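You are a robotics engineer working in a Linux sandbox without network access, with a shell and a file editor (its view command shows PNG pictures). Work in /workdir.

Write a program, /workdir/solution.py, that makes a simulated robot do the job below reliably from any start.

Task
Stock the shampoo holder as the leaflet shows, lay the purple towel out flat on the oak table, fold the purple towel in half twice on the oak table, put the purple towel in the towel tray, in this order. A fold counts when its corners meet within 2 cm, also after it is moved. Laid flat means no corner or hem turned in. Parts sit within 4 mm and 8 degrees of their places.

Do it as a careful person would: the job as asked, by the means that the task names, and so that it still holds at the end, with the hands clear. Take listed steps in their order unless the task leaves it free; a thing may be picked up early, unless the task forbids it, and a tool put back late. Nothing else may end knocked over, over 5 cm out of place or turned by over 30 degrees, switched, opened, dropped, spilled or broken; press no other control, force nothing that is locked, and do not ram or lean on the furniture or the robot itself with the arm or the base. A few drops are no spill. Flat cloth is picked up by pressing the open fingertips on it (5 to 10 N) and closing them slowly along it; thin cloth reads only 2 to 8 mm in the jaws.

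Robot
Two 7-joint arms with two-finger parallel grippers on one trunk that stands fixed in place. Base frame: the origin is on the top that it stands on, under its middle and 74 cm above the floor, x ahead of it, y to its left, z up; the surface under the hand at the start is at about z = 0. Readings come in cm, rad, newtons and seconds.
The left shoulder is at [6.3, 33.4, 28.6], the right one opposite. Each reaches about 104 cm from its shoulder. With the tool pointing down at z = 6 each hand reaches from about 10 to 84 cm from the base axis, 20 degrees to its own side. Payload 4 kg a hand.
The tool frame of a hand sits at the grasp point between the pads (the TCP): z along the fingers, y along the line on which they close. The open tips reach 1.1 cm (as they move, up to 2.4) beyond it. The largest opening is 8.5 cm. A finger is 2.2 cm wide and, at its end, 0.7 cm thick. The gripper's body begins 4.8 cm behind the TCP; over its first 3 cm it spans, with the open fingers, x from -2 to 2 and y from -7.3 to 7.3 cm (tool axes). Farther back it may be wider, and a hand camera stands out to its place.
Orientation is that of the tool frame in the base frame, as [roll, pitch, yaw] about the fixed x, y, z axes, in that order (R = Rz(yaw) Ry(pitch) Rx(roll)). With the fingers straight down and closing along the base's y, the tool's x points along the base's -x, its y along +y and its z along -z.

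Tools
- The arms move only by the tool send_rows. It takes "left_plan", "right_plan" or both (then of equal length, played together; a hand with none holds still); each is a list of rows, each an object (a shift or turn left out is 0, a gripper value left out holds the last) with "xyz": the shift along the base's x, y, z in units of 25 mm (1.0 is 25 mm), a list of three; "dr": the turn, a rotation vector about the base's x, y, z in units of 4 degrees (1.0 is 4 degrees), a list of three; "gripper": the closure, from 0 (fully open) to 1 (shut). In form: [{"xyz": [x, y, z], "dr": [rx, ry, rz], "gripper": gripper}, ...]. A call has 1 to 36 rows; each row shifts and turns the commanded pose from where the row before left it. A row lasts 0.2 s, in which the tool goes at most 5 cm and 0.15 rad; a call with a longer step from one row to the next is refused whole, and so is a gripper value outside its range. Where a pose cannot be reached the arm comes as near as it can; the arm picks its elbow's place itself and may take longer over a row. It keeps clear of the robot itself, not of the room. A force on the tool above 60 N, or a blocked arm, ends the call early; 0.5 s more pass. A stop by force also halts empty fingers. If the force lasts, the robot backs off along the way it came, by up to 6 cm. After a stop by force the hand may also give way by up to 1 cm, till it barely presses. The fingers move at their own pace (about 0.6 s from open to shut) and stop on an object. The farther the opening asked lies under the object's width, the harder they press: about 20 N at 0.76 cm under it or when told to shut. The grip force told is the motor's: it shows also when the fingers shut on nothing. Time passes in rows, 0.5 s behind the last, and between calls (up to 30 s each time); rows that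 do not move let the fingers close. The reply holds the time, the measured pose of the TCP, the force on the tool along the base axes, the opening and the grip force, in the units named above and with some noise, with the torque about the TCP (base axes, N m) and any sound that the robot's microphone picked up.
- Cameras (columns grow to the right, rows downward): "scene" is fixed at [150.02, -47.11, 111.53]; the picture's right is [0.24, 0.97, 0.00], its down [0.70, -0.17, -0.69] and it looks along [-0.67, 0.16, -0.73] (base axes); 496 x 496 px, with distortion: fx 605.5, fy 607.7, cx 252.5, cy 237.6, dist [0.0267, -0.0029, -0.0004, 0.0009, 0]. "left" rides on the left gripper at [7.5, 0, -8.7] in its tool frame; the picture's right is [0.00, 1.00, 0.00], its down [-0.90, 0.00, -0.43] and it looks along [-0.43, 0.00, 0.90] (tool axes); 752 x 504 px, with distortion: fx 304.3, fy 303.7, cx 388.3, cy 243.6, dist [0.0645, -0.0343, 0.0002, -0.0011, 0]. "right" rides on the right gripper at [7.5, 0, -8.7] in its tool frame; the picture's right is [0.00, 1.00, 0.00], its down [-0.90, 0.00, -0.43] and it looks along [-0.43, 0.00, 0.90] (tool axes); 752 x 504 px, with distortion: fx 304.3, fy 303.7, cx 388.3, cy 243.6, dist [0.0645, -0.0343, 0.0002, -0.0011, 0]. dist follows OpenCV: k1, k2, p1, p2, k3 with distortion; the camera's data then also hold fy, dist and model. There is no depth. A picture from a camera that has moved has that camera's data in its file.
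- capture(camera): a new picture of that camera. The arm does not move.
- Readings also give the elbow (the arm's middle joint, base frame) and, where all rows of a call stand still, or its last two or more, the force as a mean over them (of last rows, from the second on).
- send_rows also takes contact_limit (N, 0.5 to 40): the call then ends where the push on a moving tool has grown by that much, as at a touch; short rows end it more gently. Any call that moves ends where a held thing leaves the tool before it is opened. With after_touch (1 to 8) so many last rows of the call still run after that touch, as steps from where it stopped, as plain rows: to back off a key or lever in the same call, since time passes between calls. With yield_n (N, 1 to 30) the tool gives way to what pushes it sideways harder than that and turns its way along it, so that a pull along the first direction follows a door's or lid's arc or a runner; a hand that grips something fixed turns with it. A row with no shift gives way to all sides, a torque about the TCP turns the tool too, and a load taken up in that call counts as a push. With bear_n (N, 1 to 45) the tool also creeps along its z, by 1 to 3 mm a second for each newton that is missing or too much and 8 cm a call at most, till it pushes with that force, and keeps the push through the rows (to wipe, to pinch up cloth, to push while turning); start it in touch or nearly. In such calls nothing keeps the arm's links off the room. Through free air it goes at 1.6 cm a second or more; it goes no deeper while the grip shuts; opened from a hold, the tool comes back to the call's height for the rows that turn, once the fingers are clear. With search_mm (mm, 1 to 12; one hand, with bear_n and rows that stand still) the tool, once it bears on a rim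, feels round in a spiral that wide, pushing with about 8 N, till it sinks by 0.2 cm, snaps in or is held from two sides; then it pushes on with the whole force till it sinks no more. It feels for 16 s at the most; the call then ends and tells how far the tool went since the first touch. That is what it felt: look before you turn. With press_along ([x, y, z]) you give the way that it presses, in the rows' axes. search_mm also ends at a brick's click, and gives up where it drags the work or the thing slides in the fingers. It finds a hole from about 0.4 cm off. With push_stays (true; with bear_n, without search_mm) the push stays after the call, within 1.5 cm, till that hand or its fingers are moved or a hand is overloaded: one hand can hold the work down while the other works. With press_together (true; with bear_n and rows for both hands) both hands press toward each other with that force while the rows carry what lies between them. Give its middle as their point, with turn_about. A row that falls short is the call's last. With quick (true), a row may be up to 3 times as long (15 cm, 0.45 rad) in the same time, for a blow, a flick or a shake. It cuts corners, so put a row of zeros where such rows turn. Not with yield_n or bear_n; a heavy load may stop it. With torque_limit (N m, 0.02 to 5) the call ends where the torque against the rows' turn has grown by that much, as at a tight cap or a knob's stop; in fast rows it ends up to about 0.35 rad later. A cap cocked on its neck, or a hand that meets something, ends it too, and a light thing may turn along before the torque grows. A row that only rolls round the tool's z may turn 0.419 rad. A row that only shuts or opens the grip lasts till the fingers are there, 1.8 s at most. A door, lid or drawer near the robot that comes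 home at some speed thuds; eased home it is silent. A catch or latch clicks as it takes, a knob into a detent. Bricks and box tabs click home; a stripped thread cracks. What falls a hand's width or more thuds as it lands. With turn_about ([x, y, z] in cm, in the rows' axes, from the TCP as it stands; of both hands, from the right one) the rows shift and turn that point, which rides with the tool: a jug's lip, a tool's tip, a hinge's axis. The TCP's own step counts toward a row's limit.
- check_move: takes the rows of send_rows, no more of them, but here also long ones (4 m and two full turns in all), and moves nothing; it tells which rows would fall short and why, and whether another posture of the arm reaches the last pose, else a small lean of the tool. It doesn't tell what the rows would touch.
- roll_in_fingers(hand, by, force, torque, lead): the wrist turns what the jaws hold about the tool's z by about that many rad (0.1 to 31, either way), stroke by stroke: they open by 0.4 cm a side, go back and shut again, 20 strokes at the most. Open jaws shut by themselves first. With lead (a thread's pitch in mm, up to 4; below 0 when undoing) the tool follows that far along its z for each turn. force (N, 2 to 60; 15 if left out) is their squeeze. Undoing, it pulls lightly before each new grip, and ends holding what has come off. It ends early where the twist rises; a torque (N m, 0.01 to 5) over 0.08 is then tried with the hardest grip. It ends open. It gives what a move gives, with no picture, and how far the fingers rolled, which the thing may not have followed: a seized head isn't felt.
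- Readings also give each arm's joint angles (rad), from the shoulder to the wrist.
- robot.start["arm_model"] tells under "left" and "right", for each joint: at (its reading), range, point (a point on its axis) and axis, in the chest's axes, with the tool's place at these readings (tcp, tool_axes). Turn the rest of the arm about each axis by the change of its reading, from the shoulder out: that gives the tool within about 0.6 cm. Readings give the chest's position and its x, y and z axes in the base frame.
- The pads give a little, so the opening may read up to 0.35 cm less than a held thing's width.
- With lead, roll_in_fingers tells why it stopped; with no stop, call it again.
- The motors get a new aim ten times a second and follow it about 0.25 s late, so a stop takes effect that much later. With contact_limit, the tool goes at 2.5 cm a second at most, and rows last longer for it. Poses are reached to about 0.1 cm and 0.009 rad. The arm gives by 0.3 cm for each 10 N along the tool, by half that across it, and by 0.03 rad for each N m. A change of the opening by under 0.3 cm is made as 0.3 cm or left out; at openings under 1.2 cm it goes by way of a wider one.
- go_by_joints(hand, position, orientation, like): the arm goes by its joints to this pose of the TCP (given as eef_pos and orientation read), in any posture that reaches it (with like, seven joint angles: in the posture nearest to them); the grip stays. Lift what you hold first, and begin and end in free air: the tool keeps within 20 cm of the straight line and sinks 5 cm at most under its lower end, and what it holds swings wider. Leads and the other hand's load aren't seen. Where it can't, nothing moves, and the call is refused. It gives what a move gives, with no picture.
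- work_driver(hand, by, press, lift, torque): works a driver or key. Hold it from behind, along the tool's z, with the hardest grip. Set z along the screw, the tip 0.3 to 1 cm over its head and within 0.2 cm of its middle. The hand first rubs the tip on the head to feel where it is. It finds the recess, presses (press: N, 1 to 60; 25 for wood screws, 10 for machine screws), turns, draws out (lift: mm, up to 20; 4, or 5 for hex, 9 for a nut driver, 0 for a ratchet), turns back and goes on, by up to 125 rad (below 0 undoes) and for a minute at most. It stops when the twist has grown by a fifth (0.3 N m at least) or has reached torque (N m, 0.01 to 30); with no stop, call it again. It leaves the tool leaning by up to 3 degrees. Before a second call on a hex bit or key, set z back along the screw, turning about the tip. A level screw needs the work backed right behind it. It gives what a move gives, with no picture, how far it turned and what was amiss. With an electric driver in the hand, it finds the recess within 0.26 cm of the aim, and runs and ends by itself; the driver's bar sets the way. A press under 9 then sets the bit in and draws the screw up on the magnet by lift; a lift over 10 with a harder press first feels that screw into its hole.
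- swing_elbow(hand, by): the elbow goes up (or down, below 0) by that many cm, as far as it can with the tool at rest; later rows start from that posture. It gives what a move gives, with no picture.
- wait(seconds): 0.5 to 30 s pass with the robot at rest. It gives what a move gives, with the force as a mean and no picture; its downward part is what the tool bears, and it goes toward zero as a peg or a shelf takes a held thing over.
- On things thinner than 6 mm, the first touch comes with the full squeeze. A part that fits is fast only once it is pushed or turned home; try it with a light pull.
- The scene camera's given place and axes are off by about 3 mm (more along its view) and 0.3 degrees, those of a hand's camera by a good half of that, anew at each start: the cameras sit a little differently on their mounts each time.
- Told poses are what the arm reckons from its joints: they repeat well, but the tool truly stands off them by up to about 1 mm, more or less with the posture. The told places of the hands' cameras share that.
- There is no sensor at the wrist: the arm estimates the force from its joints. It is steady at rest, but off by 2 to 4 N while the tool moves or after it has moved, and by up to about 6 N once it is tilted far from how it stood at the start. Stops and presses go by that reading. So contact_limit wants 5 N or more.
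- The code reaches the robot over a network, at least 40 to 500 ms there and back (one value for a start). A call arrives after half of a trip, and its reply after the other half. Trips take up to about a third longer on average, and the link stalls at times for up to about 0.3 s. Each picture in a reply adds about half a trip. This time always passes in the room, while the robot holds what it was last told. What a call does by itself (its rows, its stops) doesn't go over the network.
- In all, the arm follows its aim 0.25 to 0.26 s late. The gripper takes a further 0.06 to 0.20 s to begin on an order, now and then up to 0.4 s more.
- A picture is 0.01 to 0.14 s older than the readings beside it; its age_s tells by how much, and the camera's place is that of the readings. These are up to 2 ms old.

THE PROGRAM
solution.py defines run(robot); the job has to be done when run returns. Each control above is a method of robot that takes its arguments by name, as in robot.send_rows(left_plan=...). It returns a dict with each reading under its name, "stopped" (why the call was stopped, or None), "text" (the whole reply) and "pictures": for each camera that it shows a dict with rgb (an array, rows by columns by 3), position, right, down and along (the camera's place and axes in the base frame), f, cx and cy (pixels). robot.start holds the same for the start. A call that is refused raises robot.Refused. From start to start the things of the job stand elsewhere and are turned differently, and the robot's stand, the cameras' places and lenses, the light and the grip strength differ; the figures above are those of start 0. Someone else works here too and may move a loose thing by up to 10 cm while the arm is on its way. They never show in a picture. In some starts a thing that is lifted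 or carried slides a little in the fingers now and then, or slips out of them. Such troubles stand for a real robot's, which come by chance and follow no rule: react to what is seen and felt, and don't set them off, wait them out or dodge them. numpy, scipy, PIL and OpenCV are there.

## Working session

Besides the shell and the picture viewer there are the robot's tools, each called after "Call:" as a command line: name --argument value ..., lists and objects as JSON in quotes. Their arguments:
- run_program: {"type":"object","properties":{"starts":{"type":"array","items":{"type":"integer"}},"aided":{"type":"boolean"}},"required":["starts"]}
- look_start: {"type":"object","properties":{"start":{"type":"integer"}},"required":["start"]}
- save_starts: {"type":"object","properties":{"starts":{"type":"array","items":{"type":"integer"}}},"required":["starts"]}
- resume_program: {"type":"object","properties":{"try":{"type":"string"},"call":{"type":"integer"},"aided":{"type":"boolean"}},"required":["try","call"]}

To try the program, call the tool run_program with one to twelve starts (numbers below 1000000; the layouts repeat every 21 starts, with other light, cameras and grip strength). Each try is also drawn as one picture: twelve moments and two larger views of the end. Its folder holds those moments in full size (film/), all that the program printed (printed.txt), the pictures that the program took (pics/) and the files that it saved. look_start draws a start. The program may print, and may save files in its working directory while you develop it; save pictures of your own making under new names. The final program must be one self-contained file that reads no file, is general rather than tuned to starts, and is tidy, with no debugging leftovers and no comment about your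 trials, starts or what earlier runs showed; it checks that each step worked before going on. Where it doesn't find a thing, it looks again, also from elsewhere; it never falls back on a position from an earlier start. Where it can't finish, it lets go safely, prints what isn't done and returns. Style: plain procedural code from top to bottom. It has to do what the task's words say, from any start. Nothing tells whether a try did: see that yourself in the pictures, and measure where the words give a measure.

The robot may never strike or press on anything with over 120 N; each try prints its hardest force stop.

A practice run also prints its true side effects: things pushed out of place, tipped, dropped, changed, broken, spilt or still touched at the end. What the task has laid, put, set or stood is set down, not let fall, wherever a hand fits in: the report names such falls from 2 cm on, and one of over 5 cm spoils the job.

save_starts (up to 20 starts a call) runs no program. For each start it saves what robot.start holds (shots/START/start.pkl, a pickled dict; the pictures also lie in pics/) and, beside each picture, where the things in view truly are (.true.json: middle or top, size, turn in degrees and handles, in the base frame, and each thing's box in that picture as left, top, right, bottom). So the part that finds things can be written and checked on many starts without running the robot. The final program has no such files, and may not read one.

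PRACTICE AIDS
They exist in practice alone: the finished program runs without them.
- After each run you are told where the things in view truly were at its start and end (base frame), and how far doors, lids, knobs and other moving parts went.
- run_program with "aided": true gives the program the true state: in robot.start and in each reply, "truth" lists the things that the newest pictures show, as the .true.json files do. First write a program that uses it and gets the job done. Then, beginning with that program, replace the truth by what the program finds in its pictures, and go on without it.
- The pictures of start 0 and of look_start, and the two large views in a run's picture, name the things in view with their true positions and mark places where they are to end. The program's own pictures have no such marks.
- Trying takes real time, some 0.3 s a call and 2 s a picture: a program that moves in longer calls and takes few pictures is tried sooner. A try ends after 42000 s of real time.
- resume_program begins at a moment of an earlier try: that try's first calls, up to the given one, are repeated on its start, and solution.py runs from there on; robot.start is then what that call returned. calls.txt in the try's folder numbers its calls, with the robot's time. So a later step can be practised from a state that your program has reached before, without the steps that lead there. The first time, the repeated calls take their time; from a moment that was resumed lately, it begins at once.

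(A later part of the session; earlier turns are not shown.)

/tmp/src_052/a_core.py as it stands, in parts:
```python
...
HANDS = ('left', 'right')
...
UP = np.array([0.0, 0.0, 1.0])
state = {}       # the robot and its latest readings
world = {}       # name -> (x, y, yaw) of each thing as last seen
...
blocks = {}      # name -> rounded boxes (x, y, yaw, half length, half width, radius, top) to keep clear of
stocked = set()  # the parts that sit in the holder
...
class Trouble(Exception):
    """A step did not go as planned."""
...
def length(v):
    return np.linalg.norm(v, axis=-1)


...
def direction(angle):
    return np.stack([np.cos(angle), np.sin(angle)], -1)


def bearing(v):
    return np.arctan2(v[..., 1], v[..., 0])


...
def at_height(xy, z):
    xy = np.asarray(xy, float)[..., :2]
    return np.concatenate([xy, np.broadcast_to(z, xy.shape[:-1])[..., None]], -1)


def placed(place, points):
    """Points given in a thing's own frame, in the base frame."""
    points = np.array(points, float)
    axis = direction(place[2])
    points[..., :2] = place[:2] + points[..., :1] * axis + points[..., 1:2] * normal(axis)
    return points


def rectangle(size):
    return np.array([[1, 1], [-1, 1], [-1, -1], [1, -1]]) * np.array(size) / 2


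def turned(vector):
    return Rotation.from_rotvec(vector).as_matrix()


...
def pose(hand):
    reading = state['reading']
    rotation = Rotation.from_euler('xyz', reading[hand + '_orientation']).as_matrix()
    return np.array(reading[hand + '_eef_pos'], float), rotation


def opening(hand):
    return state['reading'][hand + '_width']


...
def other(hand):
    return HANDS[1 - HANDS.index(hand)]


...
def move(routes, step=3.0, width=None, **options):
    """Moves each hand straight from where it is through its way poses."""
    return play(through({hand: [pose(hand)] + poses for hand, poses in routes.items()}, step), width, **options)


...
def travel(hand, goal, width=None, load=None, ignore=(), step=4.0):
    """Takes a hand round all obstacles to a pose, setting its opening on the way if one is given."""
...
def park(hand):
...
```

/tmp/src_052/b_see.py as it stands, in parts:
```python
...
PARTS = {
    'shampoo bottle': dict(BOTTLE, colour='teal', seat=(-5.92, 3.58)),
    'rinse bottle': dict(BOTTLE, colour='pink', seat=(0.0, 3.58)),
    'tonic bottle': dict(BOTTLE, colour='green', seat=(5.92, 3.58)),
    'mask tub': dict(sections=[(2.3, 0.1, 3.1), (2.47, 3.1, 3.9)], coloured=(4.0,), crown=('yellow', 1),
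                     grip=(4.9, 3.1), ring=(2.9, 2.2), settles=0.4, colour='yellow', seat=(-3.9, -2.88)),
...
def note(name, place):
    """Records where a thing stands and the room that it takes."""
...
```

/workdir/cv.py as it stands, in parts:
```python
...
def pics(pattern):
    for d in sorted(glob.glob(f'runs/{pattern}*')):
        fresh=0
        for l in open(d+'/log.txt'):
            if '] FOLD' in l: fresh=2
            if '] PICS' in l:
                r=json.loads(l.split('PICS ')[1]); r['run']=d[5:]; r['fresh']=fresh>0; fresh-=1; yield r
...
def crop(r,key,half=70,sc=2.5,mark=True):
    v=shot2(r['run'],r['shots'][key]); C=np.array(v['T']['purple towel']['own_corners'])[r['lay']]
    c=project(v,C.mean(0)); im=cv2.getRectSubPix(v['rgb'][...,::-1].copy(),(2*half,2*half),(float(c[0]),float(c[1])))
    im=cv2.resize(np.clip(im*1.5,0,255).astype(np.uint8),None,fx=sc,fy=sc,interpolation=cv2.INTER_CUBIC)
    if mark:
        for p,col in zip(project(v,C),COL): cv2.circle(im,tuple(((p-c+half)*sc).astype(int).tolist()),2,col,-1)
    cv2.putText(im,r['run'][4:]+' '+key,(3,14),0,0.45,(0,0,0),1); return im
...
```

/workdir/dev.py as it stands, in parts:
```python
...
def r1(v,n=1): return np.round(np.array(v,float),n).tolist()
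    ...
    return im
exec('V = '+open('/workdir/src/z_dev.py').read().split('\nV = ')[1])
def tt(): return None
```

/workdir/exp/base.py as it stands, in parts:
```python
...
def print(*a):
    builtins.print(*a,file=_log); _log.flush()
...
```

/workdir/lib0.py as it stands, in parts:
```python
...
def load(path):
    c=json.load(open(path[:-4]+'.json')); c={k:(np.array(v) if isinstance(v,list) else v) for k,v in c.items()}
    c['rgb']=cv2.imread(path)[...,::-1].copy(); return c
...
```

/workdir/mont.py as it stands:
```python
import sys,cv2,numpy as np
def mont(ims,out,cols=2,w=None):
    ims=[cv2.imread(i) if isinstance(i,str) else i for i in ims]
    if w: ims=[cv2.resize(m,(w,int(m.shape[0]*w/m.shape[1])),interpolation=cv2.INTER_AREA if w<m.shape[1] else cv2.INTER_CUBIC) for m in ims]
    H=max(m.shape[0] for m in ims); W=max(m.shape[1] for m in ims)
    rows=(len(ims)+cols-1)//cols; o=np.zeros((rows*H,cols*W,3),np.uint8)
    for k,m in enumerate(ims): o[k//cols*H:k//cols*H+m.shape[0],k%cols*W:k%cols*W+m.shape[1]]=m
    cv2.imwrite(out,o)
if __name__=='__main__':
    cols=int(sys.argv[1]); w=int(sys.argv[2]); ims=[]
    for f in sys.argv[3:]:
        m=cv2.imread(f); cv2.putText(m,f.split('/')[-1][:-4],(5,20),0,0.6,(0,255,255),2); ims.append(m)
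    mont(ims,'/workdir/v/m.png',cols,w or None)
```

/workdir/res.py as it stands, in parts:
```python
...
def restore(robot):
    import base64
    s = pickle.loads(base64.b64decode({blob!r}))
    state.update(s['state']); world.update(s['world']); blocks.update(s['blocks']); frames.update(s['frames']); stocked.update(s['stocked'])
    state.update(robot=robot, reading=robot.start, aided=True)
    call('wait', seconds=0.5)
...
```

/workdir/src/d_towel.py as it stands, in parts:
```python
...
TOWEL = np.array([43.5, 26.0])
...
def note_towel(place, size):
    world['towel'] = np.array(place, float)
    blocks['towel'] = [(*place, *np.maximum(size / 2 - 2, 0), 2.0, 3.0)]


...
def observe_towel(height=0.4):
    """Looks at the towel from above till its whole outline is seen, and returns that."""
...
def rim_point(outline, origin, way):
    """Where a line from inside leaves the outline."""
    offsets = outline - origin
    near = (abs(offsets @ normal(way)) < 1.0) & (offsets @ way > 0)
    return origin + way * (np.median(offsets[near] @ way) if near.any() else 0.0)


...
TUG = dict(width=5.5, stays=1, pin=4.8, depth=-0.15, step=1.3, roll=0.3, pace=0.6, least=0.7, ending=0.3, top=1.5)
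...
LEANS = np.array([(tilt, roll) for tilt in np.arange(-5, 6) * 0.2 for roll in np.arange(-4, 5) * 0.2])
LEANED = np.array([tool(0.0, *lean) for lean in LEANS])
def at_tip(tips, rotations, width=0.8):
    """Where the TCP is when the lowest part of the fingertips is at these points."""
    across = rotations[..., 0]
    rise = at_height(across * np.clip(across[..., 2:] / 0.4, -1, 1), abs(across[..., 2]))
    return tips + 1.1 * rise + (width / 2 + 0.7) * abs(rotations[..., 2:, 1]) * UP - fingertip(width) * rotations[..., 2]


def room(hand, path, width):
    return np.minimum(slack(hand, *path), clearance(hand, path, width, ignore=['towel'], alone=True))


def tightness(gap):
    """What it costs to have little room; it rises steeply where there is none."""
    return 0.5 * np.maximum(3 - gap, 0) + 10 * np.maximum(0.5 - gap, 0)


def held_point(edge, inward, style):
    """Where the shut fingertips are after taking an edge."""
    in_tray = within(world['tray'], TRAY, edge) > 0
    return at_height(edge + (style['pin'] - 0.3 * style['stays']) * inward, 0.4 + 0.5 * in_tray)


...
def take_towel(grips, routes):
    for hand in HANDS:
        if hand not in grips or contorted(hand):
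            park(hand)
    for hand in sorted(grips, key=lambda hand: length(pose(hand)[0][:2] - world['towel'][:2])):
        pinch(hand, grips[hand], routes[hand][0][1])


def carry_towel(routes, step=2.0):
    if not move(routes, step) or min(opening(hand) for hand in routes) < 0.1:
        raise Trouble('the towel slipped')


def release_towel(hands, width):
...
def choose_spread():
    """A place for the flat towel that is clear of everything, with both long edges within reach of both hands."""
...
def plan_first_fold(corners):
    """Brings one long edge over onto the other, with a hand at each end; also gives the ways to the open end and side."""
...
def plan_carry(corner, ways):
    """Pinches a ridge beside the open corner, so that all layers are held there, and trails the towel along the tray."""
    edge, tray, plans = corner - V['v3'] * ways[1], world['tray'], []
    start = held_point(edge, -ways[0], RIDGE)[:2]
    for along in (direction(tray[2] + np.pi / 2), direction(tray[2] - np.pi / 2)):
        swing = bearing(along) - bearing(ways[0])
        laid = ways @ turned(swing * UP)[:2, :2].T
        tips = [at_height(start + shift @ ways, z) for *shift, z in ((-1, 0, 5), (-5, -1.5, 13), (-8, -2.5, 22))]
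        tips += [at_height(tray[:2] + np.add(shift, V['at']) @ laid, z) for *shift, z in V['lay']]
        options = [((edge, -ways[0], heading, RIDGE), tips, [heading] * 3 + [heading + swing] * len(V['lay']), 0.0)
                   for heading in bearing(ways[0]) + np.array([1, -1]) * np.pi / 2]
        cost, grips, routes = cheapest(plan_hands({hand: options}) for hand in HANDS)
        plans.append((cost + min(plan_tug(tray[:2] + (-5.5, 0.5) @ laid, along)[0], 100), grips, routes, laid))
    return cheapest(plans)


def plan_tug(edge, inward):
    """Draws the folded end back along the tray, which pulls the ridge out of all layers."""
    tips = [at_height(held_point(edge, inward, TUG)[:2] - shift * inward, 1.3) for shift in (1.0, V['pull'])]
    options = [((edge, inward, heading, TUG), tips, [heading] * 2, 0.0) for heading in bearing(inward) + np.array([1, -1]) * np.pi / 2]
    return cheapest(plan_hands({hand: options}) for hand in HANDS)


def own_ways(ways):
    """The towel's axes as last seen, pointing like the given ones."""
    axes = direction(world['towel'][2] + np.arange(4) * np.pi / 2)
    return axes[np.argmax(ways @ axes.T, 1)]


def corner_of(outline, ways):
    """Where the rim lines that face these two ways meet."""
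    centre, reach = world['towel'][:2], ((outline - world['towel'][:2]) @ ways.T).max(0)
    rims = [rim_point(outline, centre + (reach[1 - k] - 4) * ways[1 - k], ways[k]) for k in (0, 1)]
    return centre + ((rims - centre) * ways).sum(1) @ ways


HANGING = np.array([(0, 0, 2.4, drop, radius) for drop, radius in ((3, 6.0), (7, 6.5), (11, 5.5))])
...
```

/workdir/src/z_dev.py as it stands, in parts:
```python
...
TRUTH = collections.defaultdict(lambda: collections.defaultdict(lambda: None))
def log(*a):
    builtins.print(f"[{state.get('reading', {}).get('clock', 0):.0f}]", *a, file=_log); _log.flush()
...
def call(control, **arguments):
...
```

View /workdir/v/m.png

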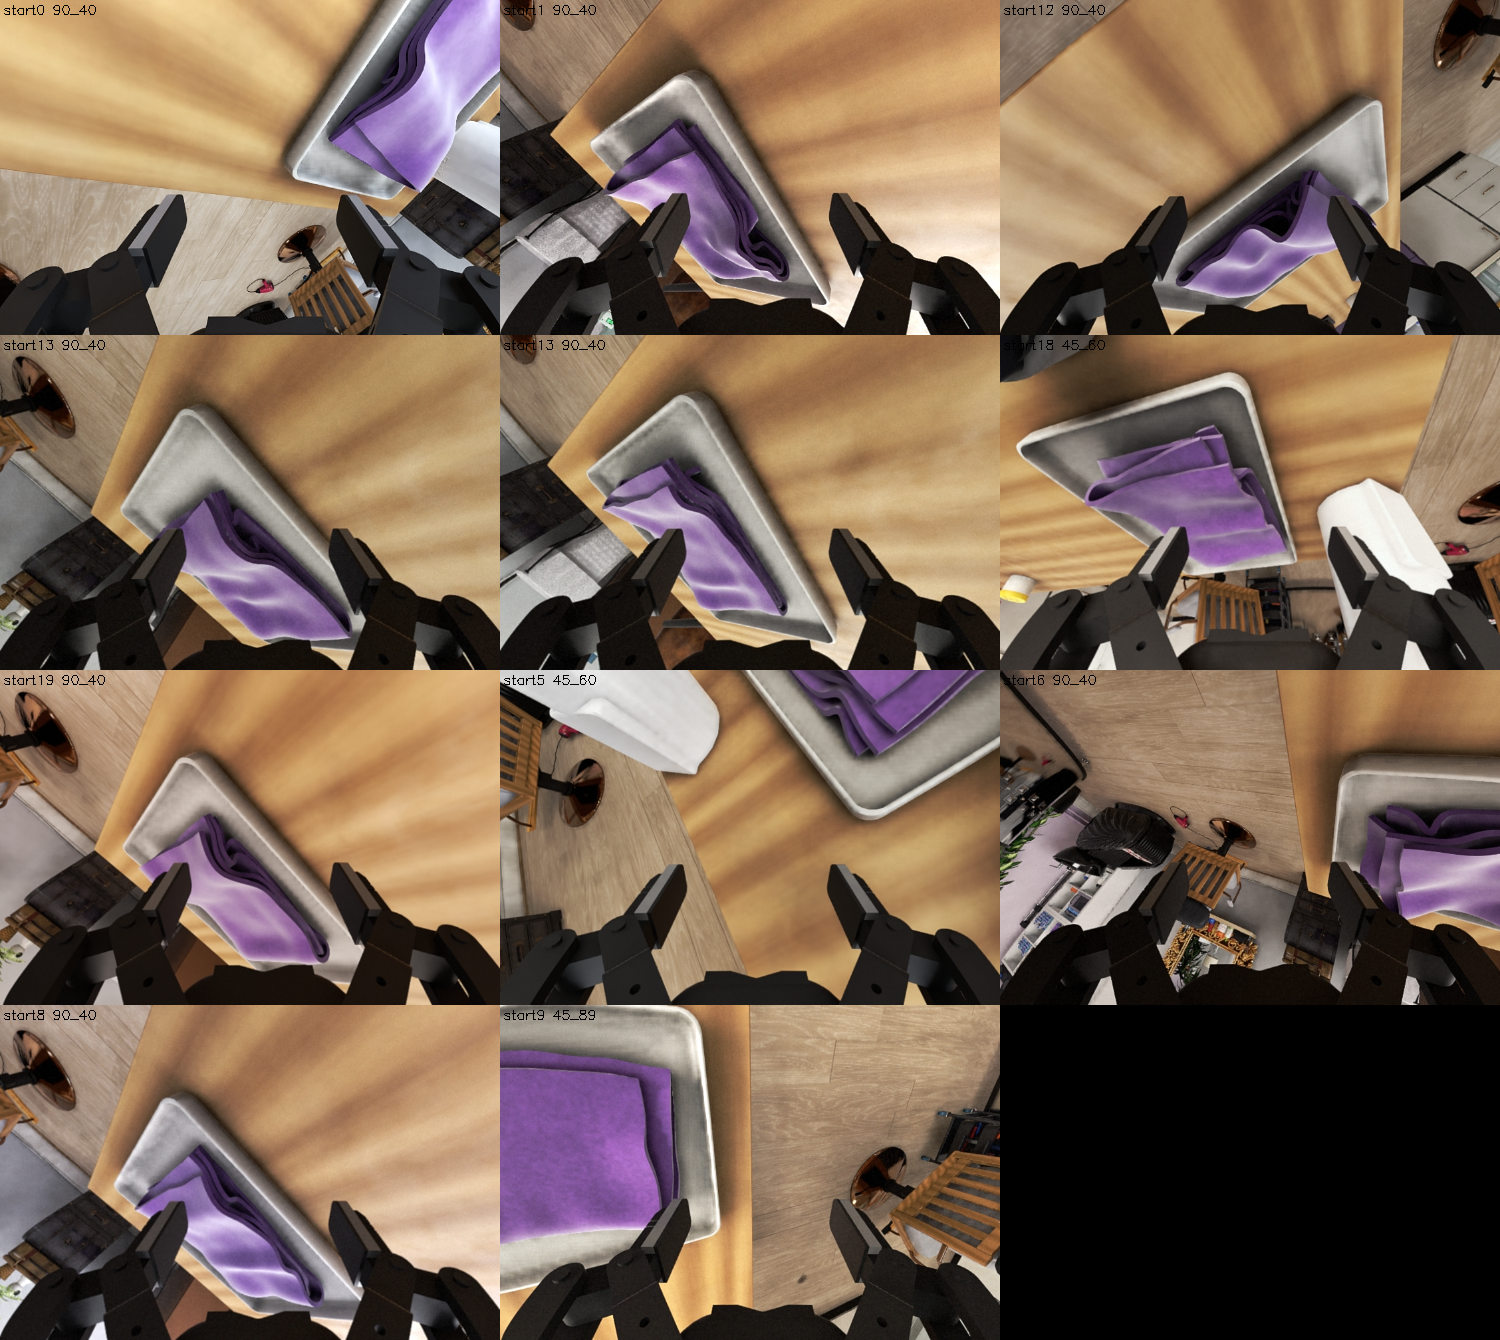

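```bash
cd /workdir && ls -t exp | head -24 | tr '\n' ' '; echo; ls runs | awk '$0>="034" && $0<"053"' | tr '\n' ' '; echo; cat exp/k0.py | cut -c1-220; python3 - <<'E'
import json,glob,numpy as np
for d in sorted(glob.glob('runs/053*')):
    prev=None
    for l in open(d+'/log.txt'):
        if '] FOLD' in l: prev=None
        if '] REC' in l:
            r=json.loads(l.split('REC ')[1]); f=lambda c:'u '+' '.join(f'{x[0]:5.1f}' for x in c[1:])+'  v '+' '.join(f'{x[1]:5.1f}' for x in c[1:])
            if prev: print(d[9:].ljust(8),f(prev),' => ',f(r['C'][0]),r['top'][0])
            prev=r['C'][-1]
E
```

```text
n1.py m1.py k14.py k13.py k12.py k11.py k10.py k8.py k9.py k7.py k6.py k5.py k4.py h4.py k3.py k0.py k2.py k1.py h3.py h2.py h1.py p1.py t1.py s3.py 
034_start13 035_start13 036_start13 037_start13 038_start13 039_start13 040_start13 041_start13 042_start13 043_start13 044_start13 045_start13 046_start13 047_start13 048_start13 049_start13 050_start13 051_start13 052_start13 
def corners_now():
    tt(); return np.array(TRUTH['purple towel']['own_corners'])
def geometry():
    C = corners_now(); axis = direction(world['towel'][2]); axis *= np.sign(axis @ (C.mean(0)[:2] - world['towel'][:2]))
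    return C, axis, normal(axis) * np.sign(normal(axis) @ (C.mean(0)[:2] - world['towel'][:2]))
def report(tag):
    C = corners_now(); lay, axis, side = state['lay'], state['axis'], state['side']; D = C[lay, :2] - C[lay[0], :2]
    print(f"{tag:12}", 'along', r1(D[1:] @ axis), 'side', r1(D[1:] @ side), 'z', r1(C[lay, 2]), 'max', r1(length(D[:, None] - D).max()), 'top', TRUTH['purple towel']['top_z'], 'w', [opening(h) for h in HANDS], flush=True
def snap(tag, cams):
    for c in cams:
        im = np.asarray(call('capture', camera=c)['pictures'][c]['rgb'])[..., ::-1].copy(); state['snaps'] = n = state.get('snaps', 0) + 1
        cv2.imwrite(f'f{n:02d}_{c[0]}_{tag}.png', im)
    report(tag)
def begin(robot):
    restore(robot); outline = observe_towel(1.4); C, state['axis'], state['side'] = geometry(); state['lay'] = list(np.argsort(C[:, 2])); report('start')
    return outline
def rows(hand, poses, widths=None, **o):
    return play({hand: [np.array(p) for p in zip(*poses)]}, widths, **o)
def jaws(edge, inward, heading, ahead, gap, roll, z=0.0):
    R = turned(-roll * at_height(normal(inward), 0.0)) @ tool(heading)
    n = R[:, 1] * np.sign(R[:2, 1] @ inward)
    return at_height(edge + ahead * inward, z + 0.7 * np.sin(roll)) - fingertip(gap) * R[:, 2] + gap / 2 * n, R
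def drag_path(start, inward, L=12.0, end=8.5):
    p0 = start + L * inward; tray = world['tray']
    along = direction(tray[2] + np.pi / 2); along *= np.sign(along @ (tray[:2] - p0))
    p1 = tray[:2] - 17 * along; s = np.linspace(0, 1, 13)[1:, None]
    c = [p0, p0 - 14 * inward, p1 - 12 * along, p1]
    piv = (1 - s) ** 3 * c[0] + 3 * s * (1 - s) ** 2 * c[1] + 3 * s * s * (1 - s) * c[2] + s ** 3 * c[3]
    tan = unit((1 - s) ** 2 * (c[1] - c[0]) + 2 * s * (1 - s) * (c[2] - c[1]) + s * s * (c[3] - c[2]))
    pts = np.vstack([start, piv + L * tan, tray[:2] + np.array([0, end - 3, end])[:, None] * along]); ang = np.unwrap(np.r_[bearing(-inward), bearing(tan), [bearing(along)] * 3])
    zs = np.r_[3.0, 3.0 + 2.2 * np.clip((within(tray, TRAY, pts[1:-3]) + 10) / 6, 0, 1), 4.5, 3.5, 2.4]
    return at_height(pts, zs), ang
def finish(h):
    note_towel(world['tray'] + (0, 0, np.pi / 2), TOWEL / 2); observe_towel(1.9); C, state['axis'], state['side'] = geometry(); report('end')
start1   u   1.1   0.7  -1.8  v  -0.9  -0.8  -0.2  =>  u   2.4   1.6   0.2  v  -1.8  -1.4  -0.8 4.4
start1   u   1.2  -0.5  -3.4  v  -0.1   1.2   2.5  =>  u   2.3   2.4   0.2  v  -2.5  -2.3  -0.5 4.7
start1   u   3.4   2.9  -1.4  v  -0.5   0.5   2.9  =>  u   4.2   3.6   1.4  v  -3.3  -3.0  -0.4 3.5
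start13  u   0.1   0.4   0.4  v   0.2   0.3  -0.2  =>  u   2.2   0.7   0.7  v  -2.0  -1.4  -0.9 4.4
start13  u   1.4   1.0   1.0  v  -0.8  -0.2   0.4  =>  u  -0.1  -2.1  -2.8  v  -0.6   0.9   1.9 3.7
start18  u  -0.3   0.3  -2.0  v   0.8  -0.8   0.5  =>  u   0.8  -0.3  -2.3  v   1.4   0.7   2.7 3.9
start19  u   0.5   0.6  -0.2  v   0.2   0.4   0.2  =>  u   0.4   0.4  -1.5  v   3.2   0.7   1.4 3.7
start6   u   1.2  -0.2  -1.2  v  -1.3  -0.3  -0.6  =>  u   1.0  -1.3  -3.1  v  -2.9  -0.9   0.7 4.2
start8   u  -0.3  -0.2  -2.2  v   0.3   0.1   0.2  =>  u   1.1   1.9  -0.1  v  -1.0  -2.0  -0.9 4.1
start8   u   0.6   1.1  -1.8  v   1.4   0.6   3.5  =>  u   3.8   4.4   3.0  v  -0.0  -1.3   1.6 3.6
start9   u   0.3   0.2  -1.8  v   0.0   0.1  -0.7  =>  u   3.8   4.6   2.7  v  -0.4  -0.6   0.1 4.3
```

```bash
cd /workdir && cat res.py && python3 - <<'E'
s=open('src/d_towel.py').read()
s=s.replace("""    tips = [at_height(held_point(edge, inward, TUG)[:2] - shift * inward, 1.3) for shift in (1.0, V['pull'])]
""","""    start = held_point(edge, inward, TUG)[:2]
    tips = [at_height(start - shift * inward, 1.3) for shift in (1.0, (start - world['tray'][:2]) @ inward + V['pull'])]
""")
s=s.replace("plan_tug(tray[:2] + (-5.5, 0.5) @ laid, along)","plan_tug(tray[:2] + (V['at'][0] - 14, 0.5) @ laid, along)")
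s=s.replace('''def own_ways(ways):''','''def touch(tips, line, width, step=1.0):
    """Takes the fingertips, set apart along a line, through some points with the hand as upright as it can be."""
    rotations = (turned((bearing(line) + np.array([[1], [-1]]) * np.pi / 2) * UP)[:, None] @ LEANED).reshape(-1, 3, 3)
    positions = at_tip(np.array(tips)[:, None], rotations, width)
    leaning = np.tile(length(LEANS) + 30 * LEANS[:, 1] ** 2, 2)
    gaps = np.array([room(hand, (positions, rotations), width).min(0) for hand in HANDS])
    side, best = np.unravel_index(np.argmin(0.3 * tightness(gaps) + leaning), gaps.shape)
    hand, poses = HANDS[side], [(position, rotations[best]) for position in positions[:, best]]
    log('touch', hand, r1(LEANS[best % len(LEANS)]), r1(gaps[side, best]))
    if gaps[side, best] < -0.3:
        raise Trouble('the towel cannot be reached where it lies')
    park(other(hand))
    travel(hand, poses[0], width)
    if not move({hand: poses[1:]}, step):
        move({hand: [(pose(hand)[0] + 5 * UP, poses[0][1])]})
        raise Trouble('the hand met something')


def own_ways(ways):''')
open('src/d_towel.py','w').write(s)
s=open('src/z_dev.py').read()
s=s[:s.index('\nV = ')]+'''
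V = dict(shear=0.9, short1=3.0, short2=5.1, v2=5.6, side2=0.45, v3=3.2, pull=7.7, at=(15.0, 2.6), rounds=13,
         lay=((-16, -5, 22), (-15, -4.8, 15), (-5, -1.8, 9), (-1, -0.4, 6.5), (1.0, 0.3, 6.0), (0, 0, 4.6)))
'''
open('src/z_dev.py','w').write(s)
E
cat > exp/q0.py <<'E'
import json
def corners_now():
    tt(); return np.array(TRUTH['purple towel']['own_corners'])
def offsets():
    C = corners_now()[state['lay']]; return np.c_[(C[:, :2] - C[0, :2]) @ state['ways'].T, C[:, 2]], C
def report(tag):
    D, C = offsets(); f = lambda x: ' '.join(f'{a:5.1f}' for a in x)
    log(f"REP {tag:7} {length(D[:, None, :2] - D[:, :2]).max():.1f} u {f(D[1:, 0])}  v {f(D[1:, 1])}  z {f(D[:, 2])} top {TRUTH['purple towel']['top_z']} open {TRUTH['purple towel']['lies_open']} at {f(state['ways'] @ (C[0, :2] - world['tray'][:2]))} w {min(opening(h) for h in HANDS)}")
def snap(tag, cams):
    for c in cams:
        im = np.asarray(call('capture', camera=c)['pictures'][c]['rgb'])[..., ::-1].copy(); state['snaps'] = n = state.get('snaps', 0) + 1
        cv2.imwrite(f'f{n:02d}_{c[0]}_{tag}.png', im)
    report(tag)
def carry(outline):
    cost, grips, routes, laid = plan_carry(corner_of(outline, state['ways']), state['ways']); log('carry plan', r1(cost))
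    if grips is None: raise Trouble('no carry')
    h = list(grips)[0]; R = routes[h]; take_towel(grips, routes); carry_towel({h: R[1:4]}, 1.5)
    travel(h, R[4], load=HANGING, ignore=['towel'], step=2.5); carry_towel({h: R[5:8]}, 1.2); carry_towel({h: R[8:]}, 0.6); state['ways'] = laid; report('down')
    release_towel([h], 8.5); note_towel(np.r_[world['tray'][:2] + (V['at'][0] - 7) * laid[0], bearing(laid[0])], TOWEL / 2); snap('free', ['scene']); return h
def tug(outline):
    laid = state['ways']; edge = rim_point(outline, world['towel'][:2], -laid[0]); log('spine', r1(laid @ (edge - world['tray'][:2])))
    cost, grips, routes = plan_tug(edge, laid[0])
    if grips is None: raise Trouble('no tug')
    h = list(grips)[0]; take_towel(grips, routes); carry_towel({h: routes[h][1:]}, 0.8); release_towel([h], 6.0); report('tugged')
    note_towel(np.r_[world['tray'][:2], bearing(laid[0])], TOWEL / 2)
def pats(corner, low=2.2):
    W = state['ways']; tips = [at_height(corner - (u, 6.2) @ W, z) for u in (19.5, 16.5, 14, 11.5, 9, 6.5, 4) for z in (6.5, low, 6.5)]
    touch([tips[0] + 2 * UP] + tips, W[1], 7.0, 1.5); report('pats')
def jog(corner, k, by):
    W = state['ways']; p = corner - 2.6 * W[1 - k]
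    touch([at_height(p + (s + 1.1) * W[k], z) for s, z in ((0.7, 8), (0.7, 0.6), (-by, 0.6), (0.7, 0.6), (0.7, 8))], W[1 - k], 1.5, 0.7); report('jog' + 'uv'[k])
def drag(corner, shift, u=6.0, low=2.1):
    W = state['ways']; p = corner - (u, 5.0) @ W; shift = np.array(shift)
    touch([at_height(p + s * shift @ W, z) for s, z in ((0, 8), (0, low), (1, low), (1, 8))], W[1], 4.0, 0.6); log('drag by', r1(shift, 2)); report('drag')
def corner_now(outline=None):
    D, C = offsets(); W = state['ways']; return C[0, :2] + D[:, :2].max(0) @ W
def centre(gain=1.2, **o):
    D, C = offsets(); e = D[:2, :2].mean(0) - D[2:, :2].mean(0); drag(corner_now(), np.clip(gain * e, -3, 3), **o)
def begin(robot):
    restore(robot); outline = observe_towel(1.4); C = corners_now(); state['lay'] = list(np.argsort(C[:, 2]))
    W = direction(world['towel'][2] + np.array([0, np.pi / 2])); state['ways'] = W * np.sign(W @ (C.mean(0)[:2] - world['towel'][:2]))[:, None]; report('start'); return outline
E
cat > exp/q1.py <<'E'
def run(robot):
    try:
        h = carry(begin(robot)); outline = observe_towel(1.9); snap('seen', [h]); tug(outline); outline = observe_towel(1.9); snap('tugged', [h]); state['ways'] = own_ways(state['ways'])
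        pats(corner_now()); snap('pats', ['scene']); centre(); jog(corner_now(), 0, 1.5); jog(corner_now(), 1, 1.2); observe_towel(1.9); snap('end', [h, 'scene'])
    except Exception: log(traceback.format_exc())
E
cat > t_pl2.py <<'E'
exec(open('dev.py').read())
W=pickle.load(open('worlds.pkl','rb'))
for k in [13,2,10,15,0,3]:
    world.clear(); world.update(W[k]['world']); blocks.clear(); blocks.update(W[k]['blocks']); state['reading']=W[k]['reading']
    stocked.update(PARTS); note('holder', world['holder']); choose_spread(); note_towel(world['spread'],TOWEL)
    plan=plan_first_fold(placed(world['spread'],rectangle(TOWEL))); ways=plan[3]; goal=world['spread'][:2]+np.array([21.75,13])@ways
    p3=plan_carry(goal,ways); print(k,r1(p3[0]),list(p3[1] or []),r1(p3[3],2),[r1(r[-1][1][:,2],2) for r in (p3[2] or {}).values()])
E
python3 t_pl2.py | grep -v spread; python3 res.py 029_start13 291 exp/q0.py exp/q1.py
```

```text
# res.py RUN TIME main.py : builds solution.py with the program state of the last shot before TIME; prints the call to resume at
import sys,re,glob,pickle,base64,os
run,t=sys.argv[1],float(sys.argv[2]); d=glob.glob(f'runs/{run}*')[0]
for l in open(d+'/log.txt'):
    m=re.match(r'\[(\d+)\]\s+shot (\d+) \w+ call (\d+)',l)
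    if m and int(m[1])<=t: n,c=int(m[2]),int(m[3])
s=pickle.load(open(f'{d}/shot{n:03d}.pkl','rb'))
blob=base64.b64encode(pickle.dumps({k:s[k] for k in ('state','world','blocks','frames','stocked')})).decode()
open('/tmp/res_head.py','w').write(f'''
def restore(robot):
    import base64
    s = pickle.loads(base64.b64decode({blob!r}))
    state.update(s['state']); world.update(s['world']); blocks.update(s['blocks']); frames.update(s['frames']); stocked.update(s['stocked'])
    state.update(robot=robot, reading=robot.start, aided=True)
    call('wait', seconds=0.5)
''')
os.system('./build.sh /tmp/res_head.py '+' '.join(sys.argv[3:]))
calls=open(d+'/calls.txt').read().split('\n')
print('own count',c,'shot',n); print('\n'.join(l[:100] for l in calls if re.match(r'\s*(\d+)',l) and abs(float(re.search(r'([\d.]+) s',l)[1])-t)<2))
13 5.1 ['left'] [[-1.0, -0.01], [-0.01, 1.0]] [[0.0, -0.0, -1.0]]
2 8.1 ['left'] [[-1.0, 0.0], [-0.0, -1.0]] [[0.0, 0.0, -1.0]]
10 3.9 ['left'] [[-1.0, 0.01], [-0.01, -1.0]] [[0.0, 0.0, -1.0]]
15 9.7 ['left'] [[1.0, -0.0], [-0.0, -1.0]] [[0.39, -0.0, -0.92]]
0 4.3 ['right'] [[0.71, 0.71], [0.71, -0.71]] [[-0.0, 0.0, -1.0]]
3 3.0 ['right'] [[0.71, 0.71], [0.71, -0.71]] [[-0.0, 0.0, -1.0]]
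1793 solution.py
own count 136 shot 29
135 291.4 s send_rows
136 291.5 s capture
137 291.8 s check_move
138 292.0 s check_move
```

Call:
resume_program --try "029_start13" --call 136 --aided true

```text
start 13: the program ran to its end; ended at 379 s after 55 calls; force stops 0; side effects: none; picture: runs/054_start13/film.png
truly, at the start (base frame, cm): shampoo holder middle [51.8, -18.1, 1.5], turned -31.0 degrees; small shampoo bottle middle [74.7, -21.3, 5.8], turned 55.0 degrees; small rinse bottle middle [65.0, -33.8, 5.8], turned 133.0 degrees; scalp tonic bottle middle [58.0, -1.1, 5.8], turned -32.0 degrees; small mask tub middle [67.5, -46.5, 2.1], turned -95.0 degrees; scalp brush middle [70.4, -10.6, 2.4], turned 153.0 degrees; purple towel middle [61.2, 14.9, 2.1], its own corners [[64.0, 16.3, 0.3], [70.8, 10.0, 1.8], [69.2, 9.5, 4.8], [44.6, 10.6, 0.7]], 30% lying open; oak table top [49.8, 9.0, 0.0], turned 90.0 degrees; towel tray top [68.0, 45.5, 0.5], turned 90.0 degrees; shampoo holder leaflet middle [26.7, -9.9, 13.3], turned 97.0 degrees
truly, at the end (base frame, cm): shampoo holder middle [51.8, -18.1, 1.5], turned -31.0 degrees; small shampoo bottle middle [74.7, -21.3, 5.8], turned 55.0 degrees; small rinse bottle middle [65.0, -33.8, 5.8], turned 133.0 degrees; scalp tonic bottle middle [58.0, -1.1, 5.8], turned -32.0 degrees; small mask tub middle [67.5, -46.5, 2.1], turned -95.0 degrees; scalp brush middle [70.4, -10.6, 2.4], turned 153.0 degrees; purple towel middle [66.5, 47.1, 1.7], its own corners [[55.3, 41.8, 1.3], [55.9, 41.1, 0.7], [56.4, 41.5, 2.5], [55.2, 41.6, 1.9]], 26% lying open; oak table top [49.8, 9.0, 0.0], turned 90.0 degrees; towel tray top [68.0, 45.5, 0.5], turned 90.0 degrees; towel tray middle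 [68.0, 45.5, 1.1], turned 90.0 degrees
```

```bash
cd /workdir; grep -vE "shot|> |towel \[" runs/054*/log.txt | cut -c1-200; python3 mont.py 3 520 runs/054*/f0*.png
```

```text
[294] REP start   1.4 u   0.5   0.5  -0.9  v  -0.6  -0.5  -0.5  z   0.3   0.8   1.5   2.1 top 3.4 open 0.27 at  30.7 -22.0 w 5.52
[294] carry plan 5.7
[298] pinch left [39.5, 17.9] [0.11, 0.99] tilt -0.2 shift -0.3 1.0
[306]    shut True 1.1 2.16 [0.7, 2.3, 0.5]
[322] REP down    1.8 u   0.5   0.7  -0.1  v  -0.6  -0.7  -1.8  z   2.3   3.7   4.4   6.0 top 8.2 open 0.2 at  16.1   6.7 w 1.47
[322]    laid [1.47] T [[51.5, 39.7, 3.7], [52.0, 39.0, 2.3], [52.1, 40.9, 6.0], [51.3, 39.8, 4.4]] open 0.2 top 8.2 gaps 01:0.9 32:1.4 03:0.2 12:1.9 02:1.3 13:1.1
[326] REP free    2.5 u   1.0   2.0   2.3  v  -0.6  -0.6  -1.1  z   0.3   0.5   0.8   2.1 top 5.7 open 0.23 at  17.5   6.8 w 5.52
[328] REP seen    2.5 u   1.0   2.0   2.3  v  -0.6  -0.6  -1.1  z   0.3   0.5   0.8   2.1 top 5.7 open 0.23 at  17.5   6.8 w 5.52
[328] spine [0.8, -0.3]
[334]    elbow [-3.5, 11.6, 3.9] [-0.9, 4.1, 0.5] 1.9
[337] pinch left [67.3, 46.0] [-1.0, 0.0] tilt -0.0 shift 0.3 1.0
[344]    shut True -0.15 0.92 [1.5, -0.7, 4.8]
[348]    laid [0.99] T [[55.7, 41.9, 1.4], [55.9, 41.1, 0.7], [57.5, 41.8, 2.5], [56.1, 41.8, 2.0]] open 0.24 top 6.3 gaps 01:0.8 32:1.4 03:0.4 12:1.7 02:1.8 13:0.7
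[352] REP tugged  1.8 u   0.2  -0.2  -1.6  v  -0.8  -0.7  -0.7  z   0.7   1.4   2.0   2.5 top 3.9 open 0.26 at  12.2   4.7 w 5.52
[354] REP tugged  1.8 u   0.2  -0.2  -1.6  v  -0.8  -0.7  -0.7  z   0.7   1.4   2.0   2.5 top 3.9 open 0.26 at  12.2   4.7 w 5.52
[354] touch left [-0.2, 0.0] 3.7
[372] REP pats    1.6 u   0.2  -0.2  -1.4  v  -0.8  -0.7  -0.8  z   0.7   1.4   1.9   2.5 top 3.8 open 0.26 at  11.9   5.3 w 5.52
[372] REP pats    1.6 u   0.2  -0.2  -1.4  v  -0.8  -0.7  -0.8  z   0.7   1.4   1.9   2.5 top 3.8 open 0.26 at  11.9   5.3 w 5.52
[372] touch left [0.0, 0.0] 5.4
[379] drag by [1.06, 0.42]
[379] REP drag    1.2 u   0.6   0.7  -0.5  v  -0.7  -0.5  -0.4  z   0.7   1.3   1.9   2.5 top 3.6 open 0.26 at  11.9   5.3 w 4.0
[379] touch left [0.2, 0.0] -0.4
[379] Traceback (most recent call last):
  File "solution.py", line 1792, in run
    pats(corner_now()); snap('pats', ['scene']); centre(); jog(corner_now(), 0, 1.5); jog(corner_now(), 1, 1.2); observe_towel(1.9); snap('end', [h, 'scene'])
                                                           ~~~^^^^^^^^^^^^^^^^^^^^^^
  File "solution.py", line 1778, in jog
    touch([at_height(p + (s + 1.1) * W[k], z) for s, z in ((0.7, 8), (0.7, 0.6), (-by, 0.6), (0.7, 0.6), (0.7, 8))], W[1 - k], 1.5, 0.7); report('jog' + 'uv'[k])
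    ~~~~~^^^^^^^^^^^^^^^^^^^^^^^^^^^^^^^^^^^^^^^^^^^^^^^^^^^^^^^^^^^^^^^^^^^^^^^^^^^^^^^^^^^^^^^^^^^^^^^^^^^^^^^^^^^^^^^^^^^^^^^^^^^^^^^
  File "solution.py", line 1575, in touch
    raise Trouble('the towel cannot be reached where it lies')
<run_path>.Trouble: the towel cannot be reached where it lies
```

View /workdir/v/m.png

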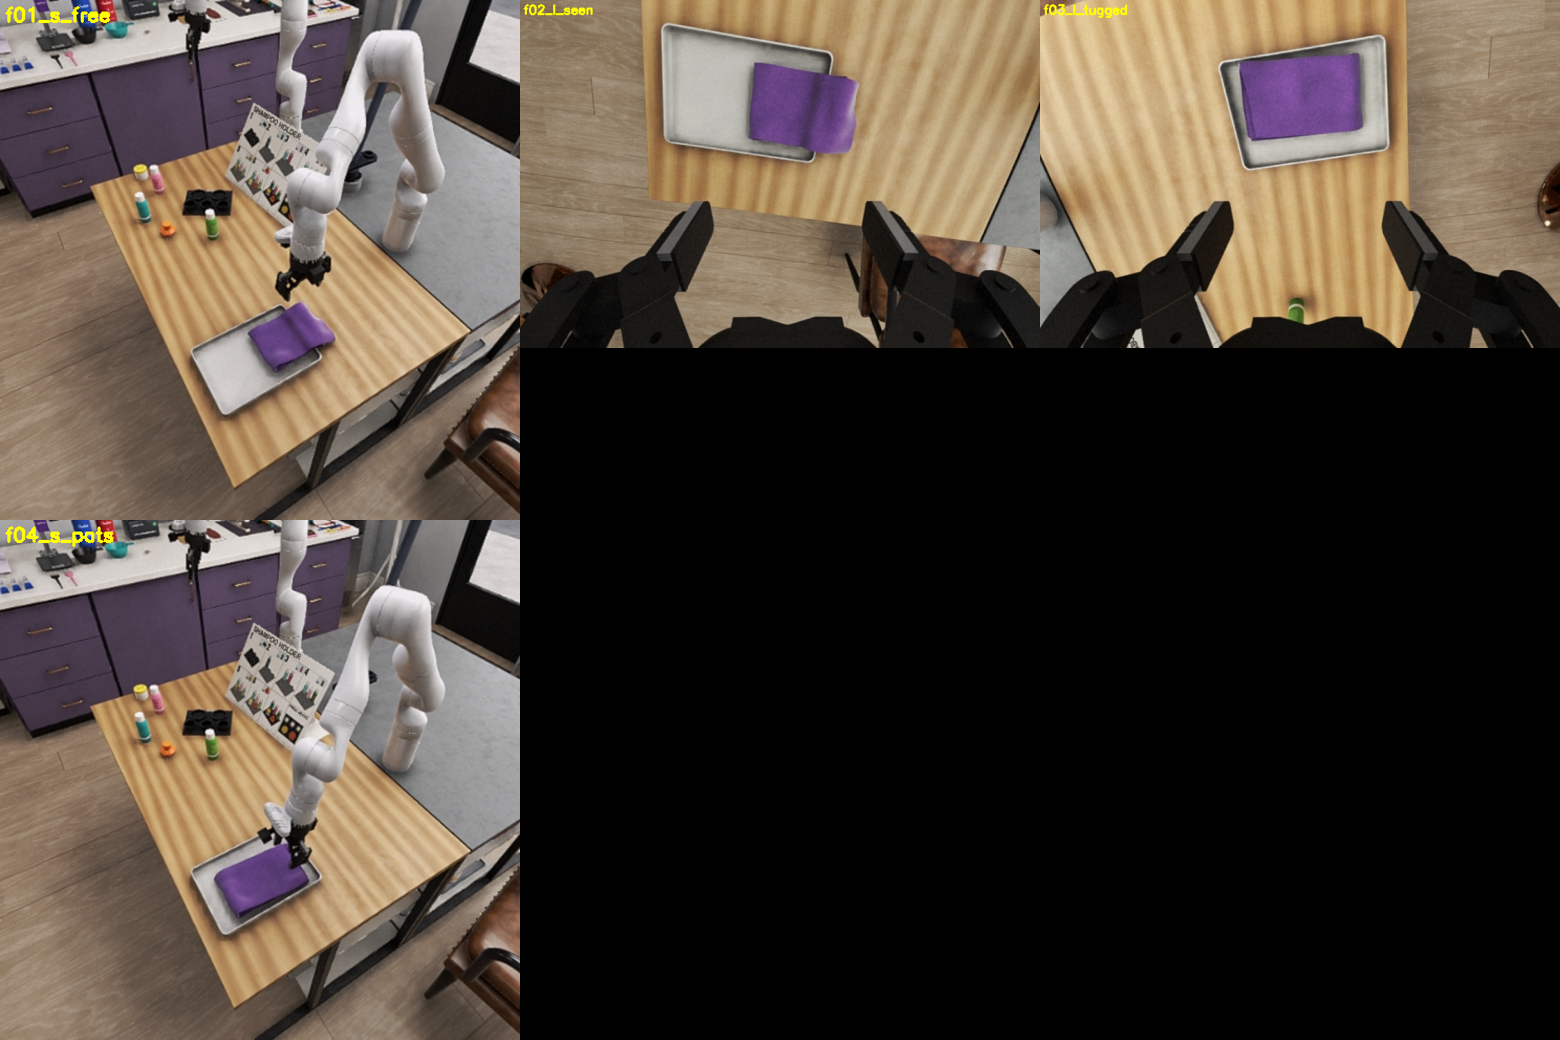

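```bash
cd /workdir && python3 - <<'E'
from cv import *
R=[r for r in pics('053') if r['tag']=='table' and r['fresh']]
print([(r['run'][4:],list(r['shots'])) for r in R])
rows=[]
for r in [R[i] for i in (0,1,2,3,7,9)]:
    rows.append(np.hstack([crop(r,k,half=50,sc=3,mark=False) if k in r['shots'] else np.zeros((300,300,3),np.uint8) for k in ('45_89','45_60','45_33','0_28','90_28')]))
cv2.imwrite('v/m.png',np.vstack(rows))
E
```

```text
[('start0', ['45_89', '45_60', '0_28', '90_28']), ('start1', ['45_89', '45_60', '45_33', '0_28', '90_28']), ('start12', ['45_89', '45_60', '45_33', '0_28', '90_28']), ('start13', ['45_89', '45_60', '45_33', '0_28', '90_28']), ('start13', ['45_89', '45_60', '45_33', '0_28', '90_28']), ('start18', ['45_89', '45_60', '0_28', '90_28']), ('start19', ['45_89', '45_60', '45_33', '0_28', '90_28']), ('start5', ['45_89', '45_60', '0_28', '90_28']), ('start6', ['45_89', '45_60', '45_33', '0_28', '90_28']), ('start8', ['45_89', '45_60', '45_33', '0_28', '90_28']), ('start9', ['45_89', '45_60', '45_33', '0_28', '90_28'])]
```

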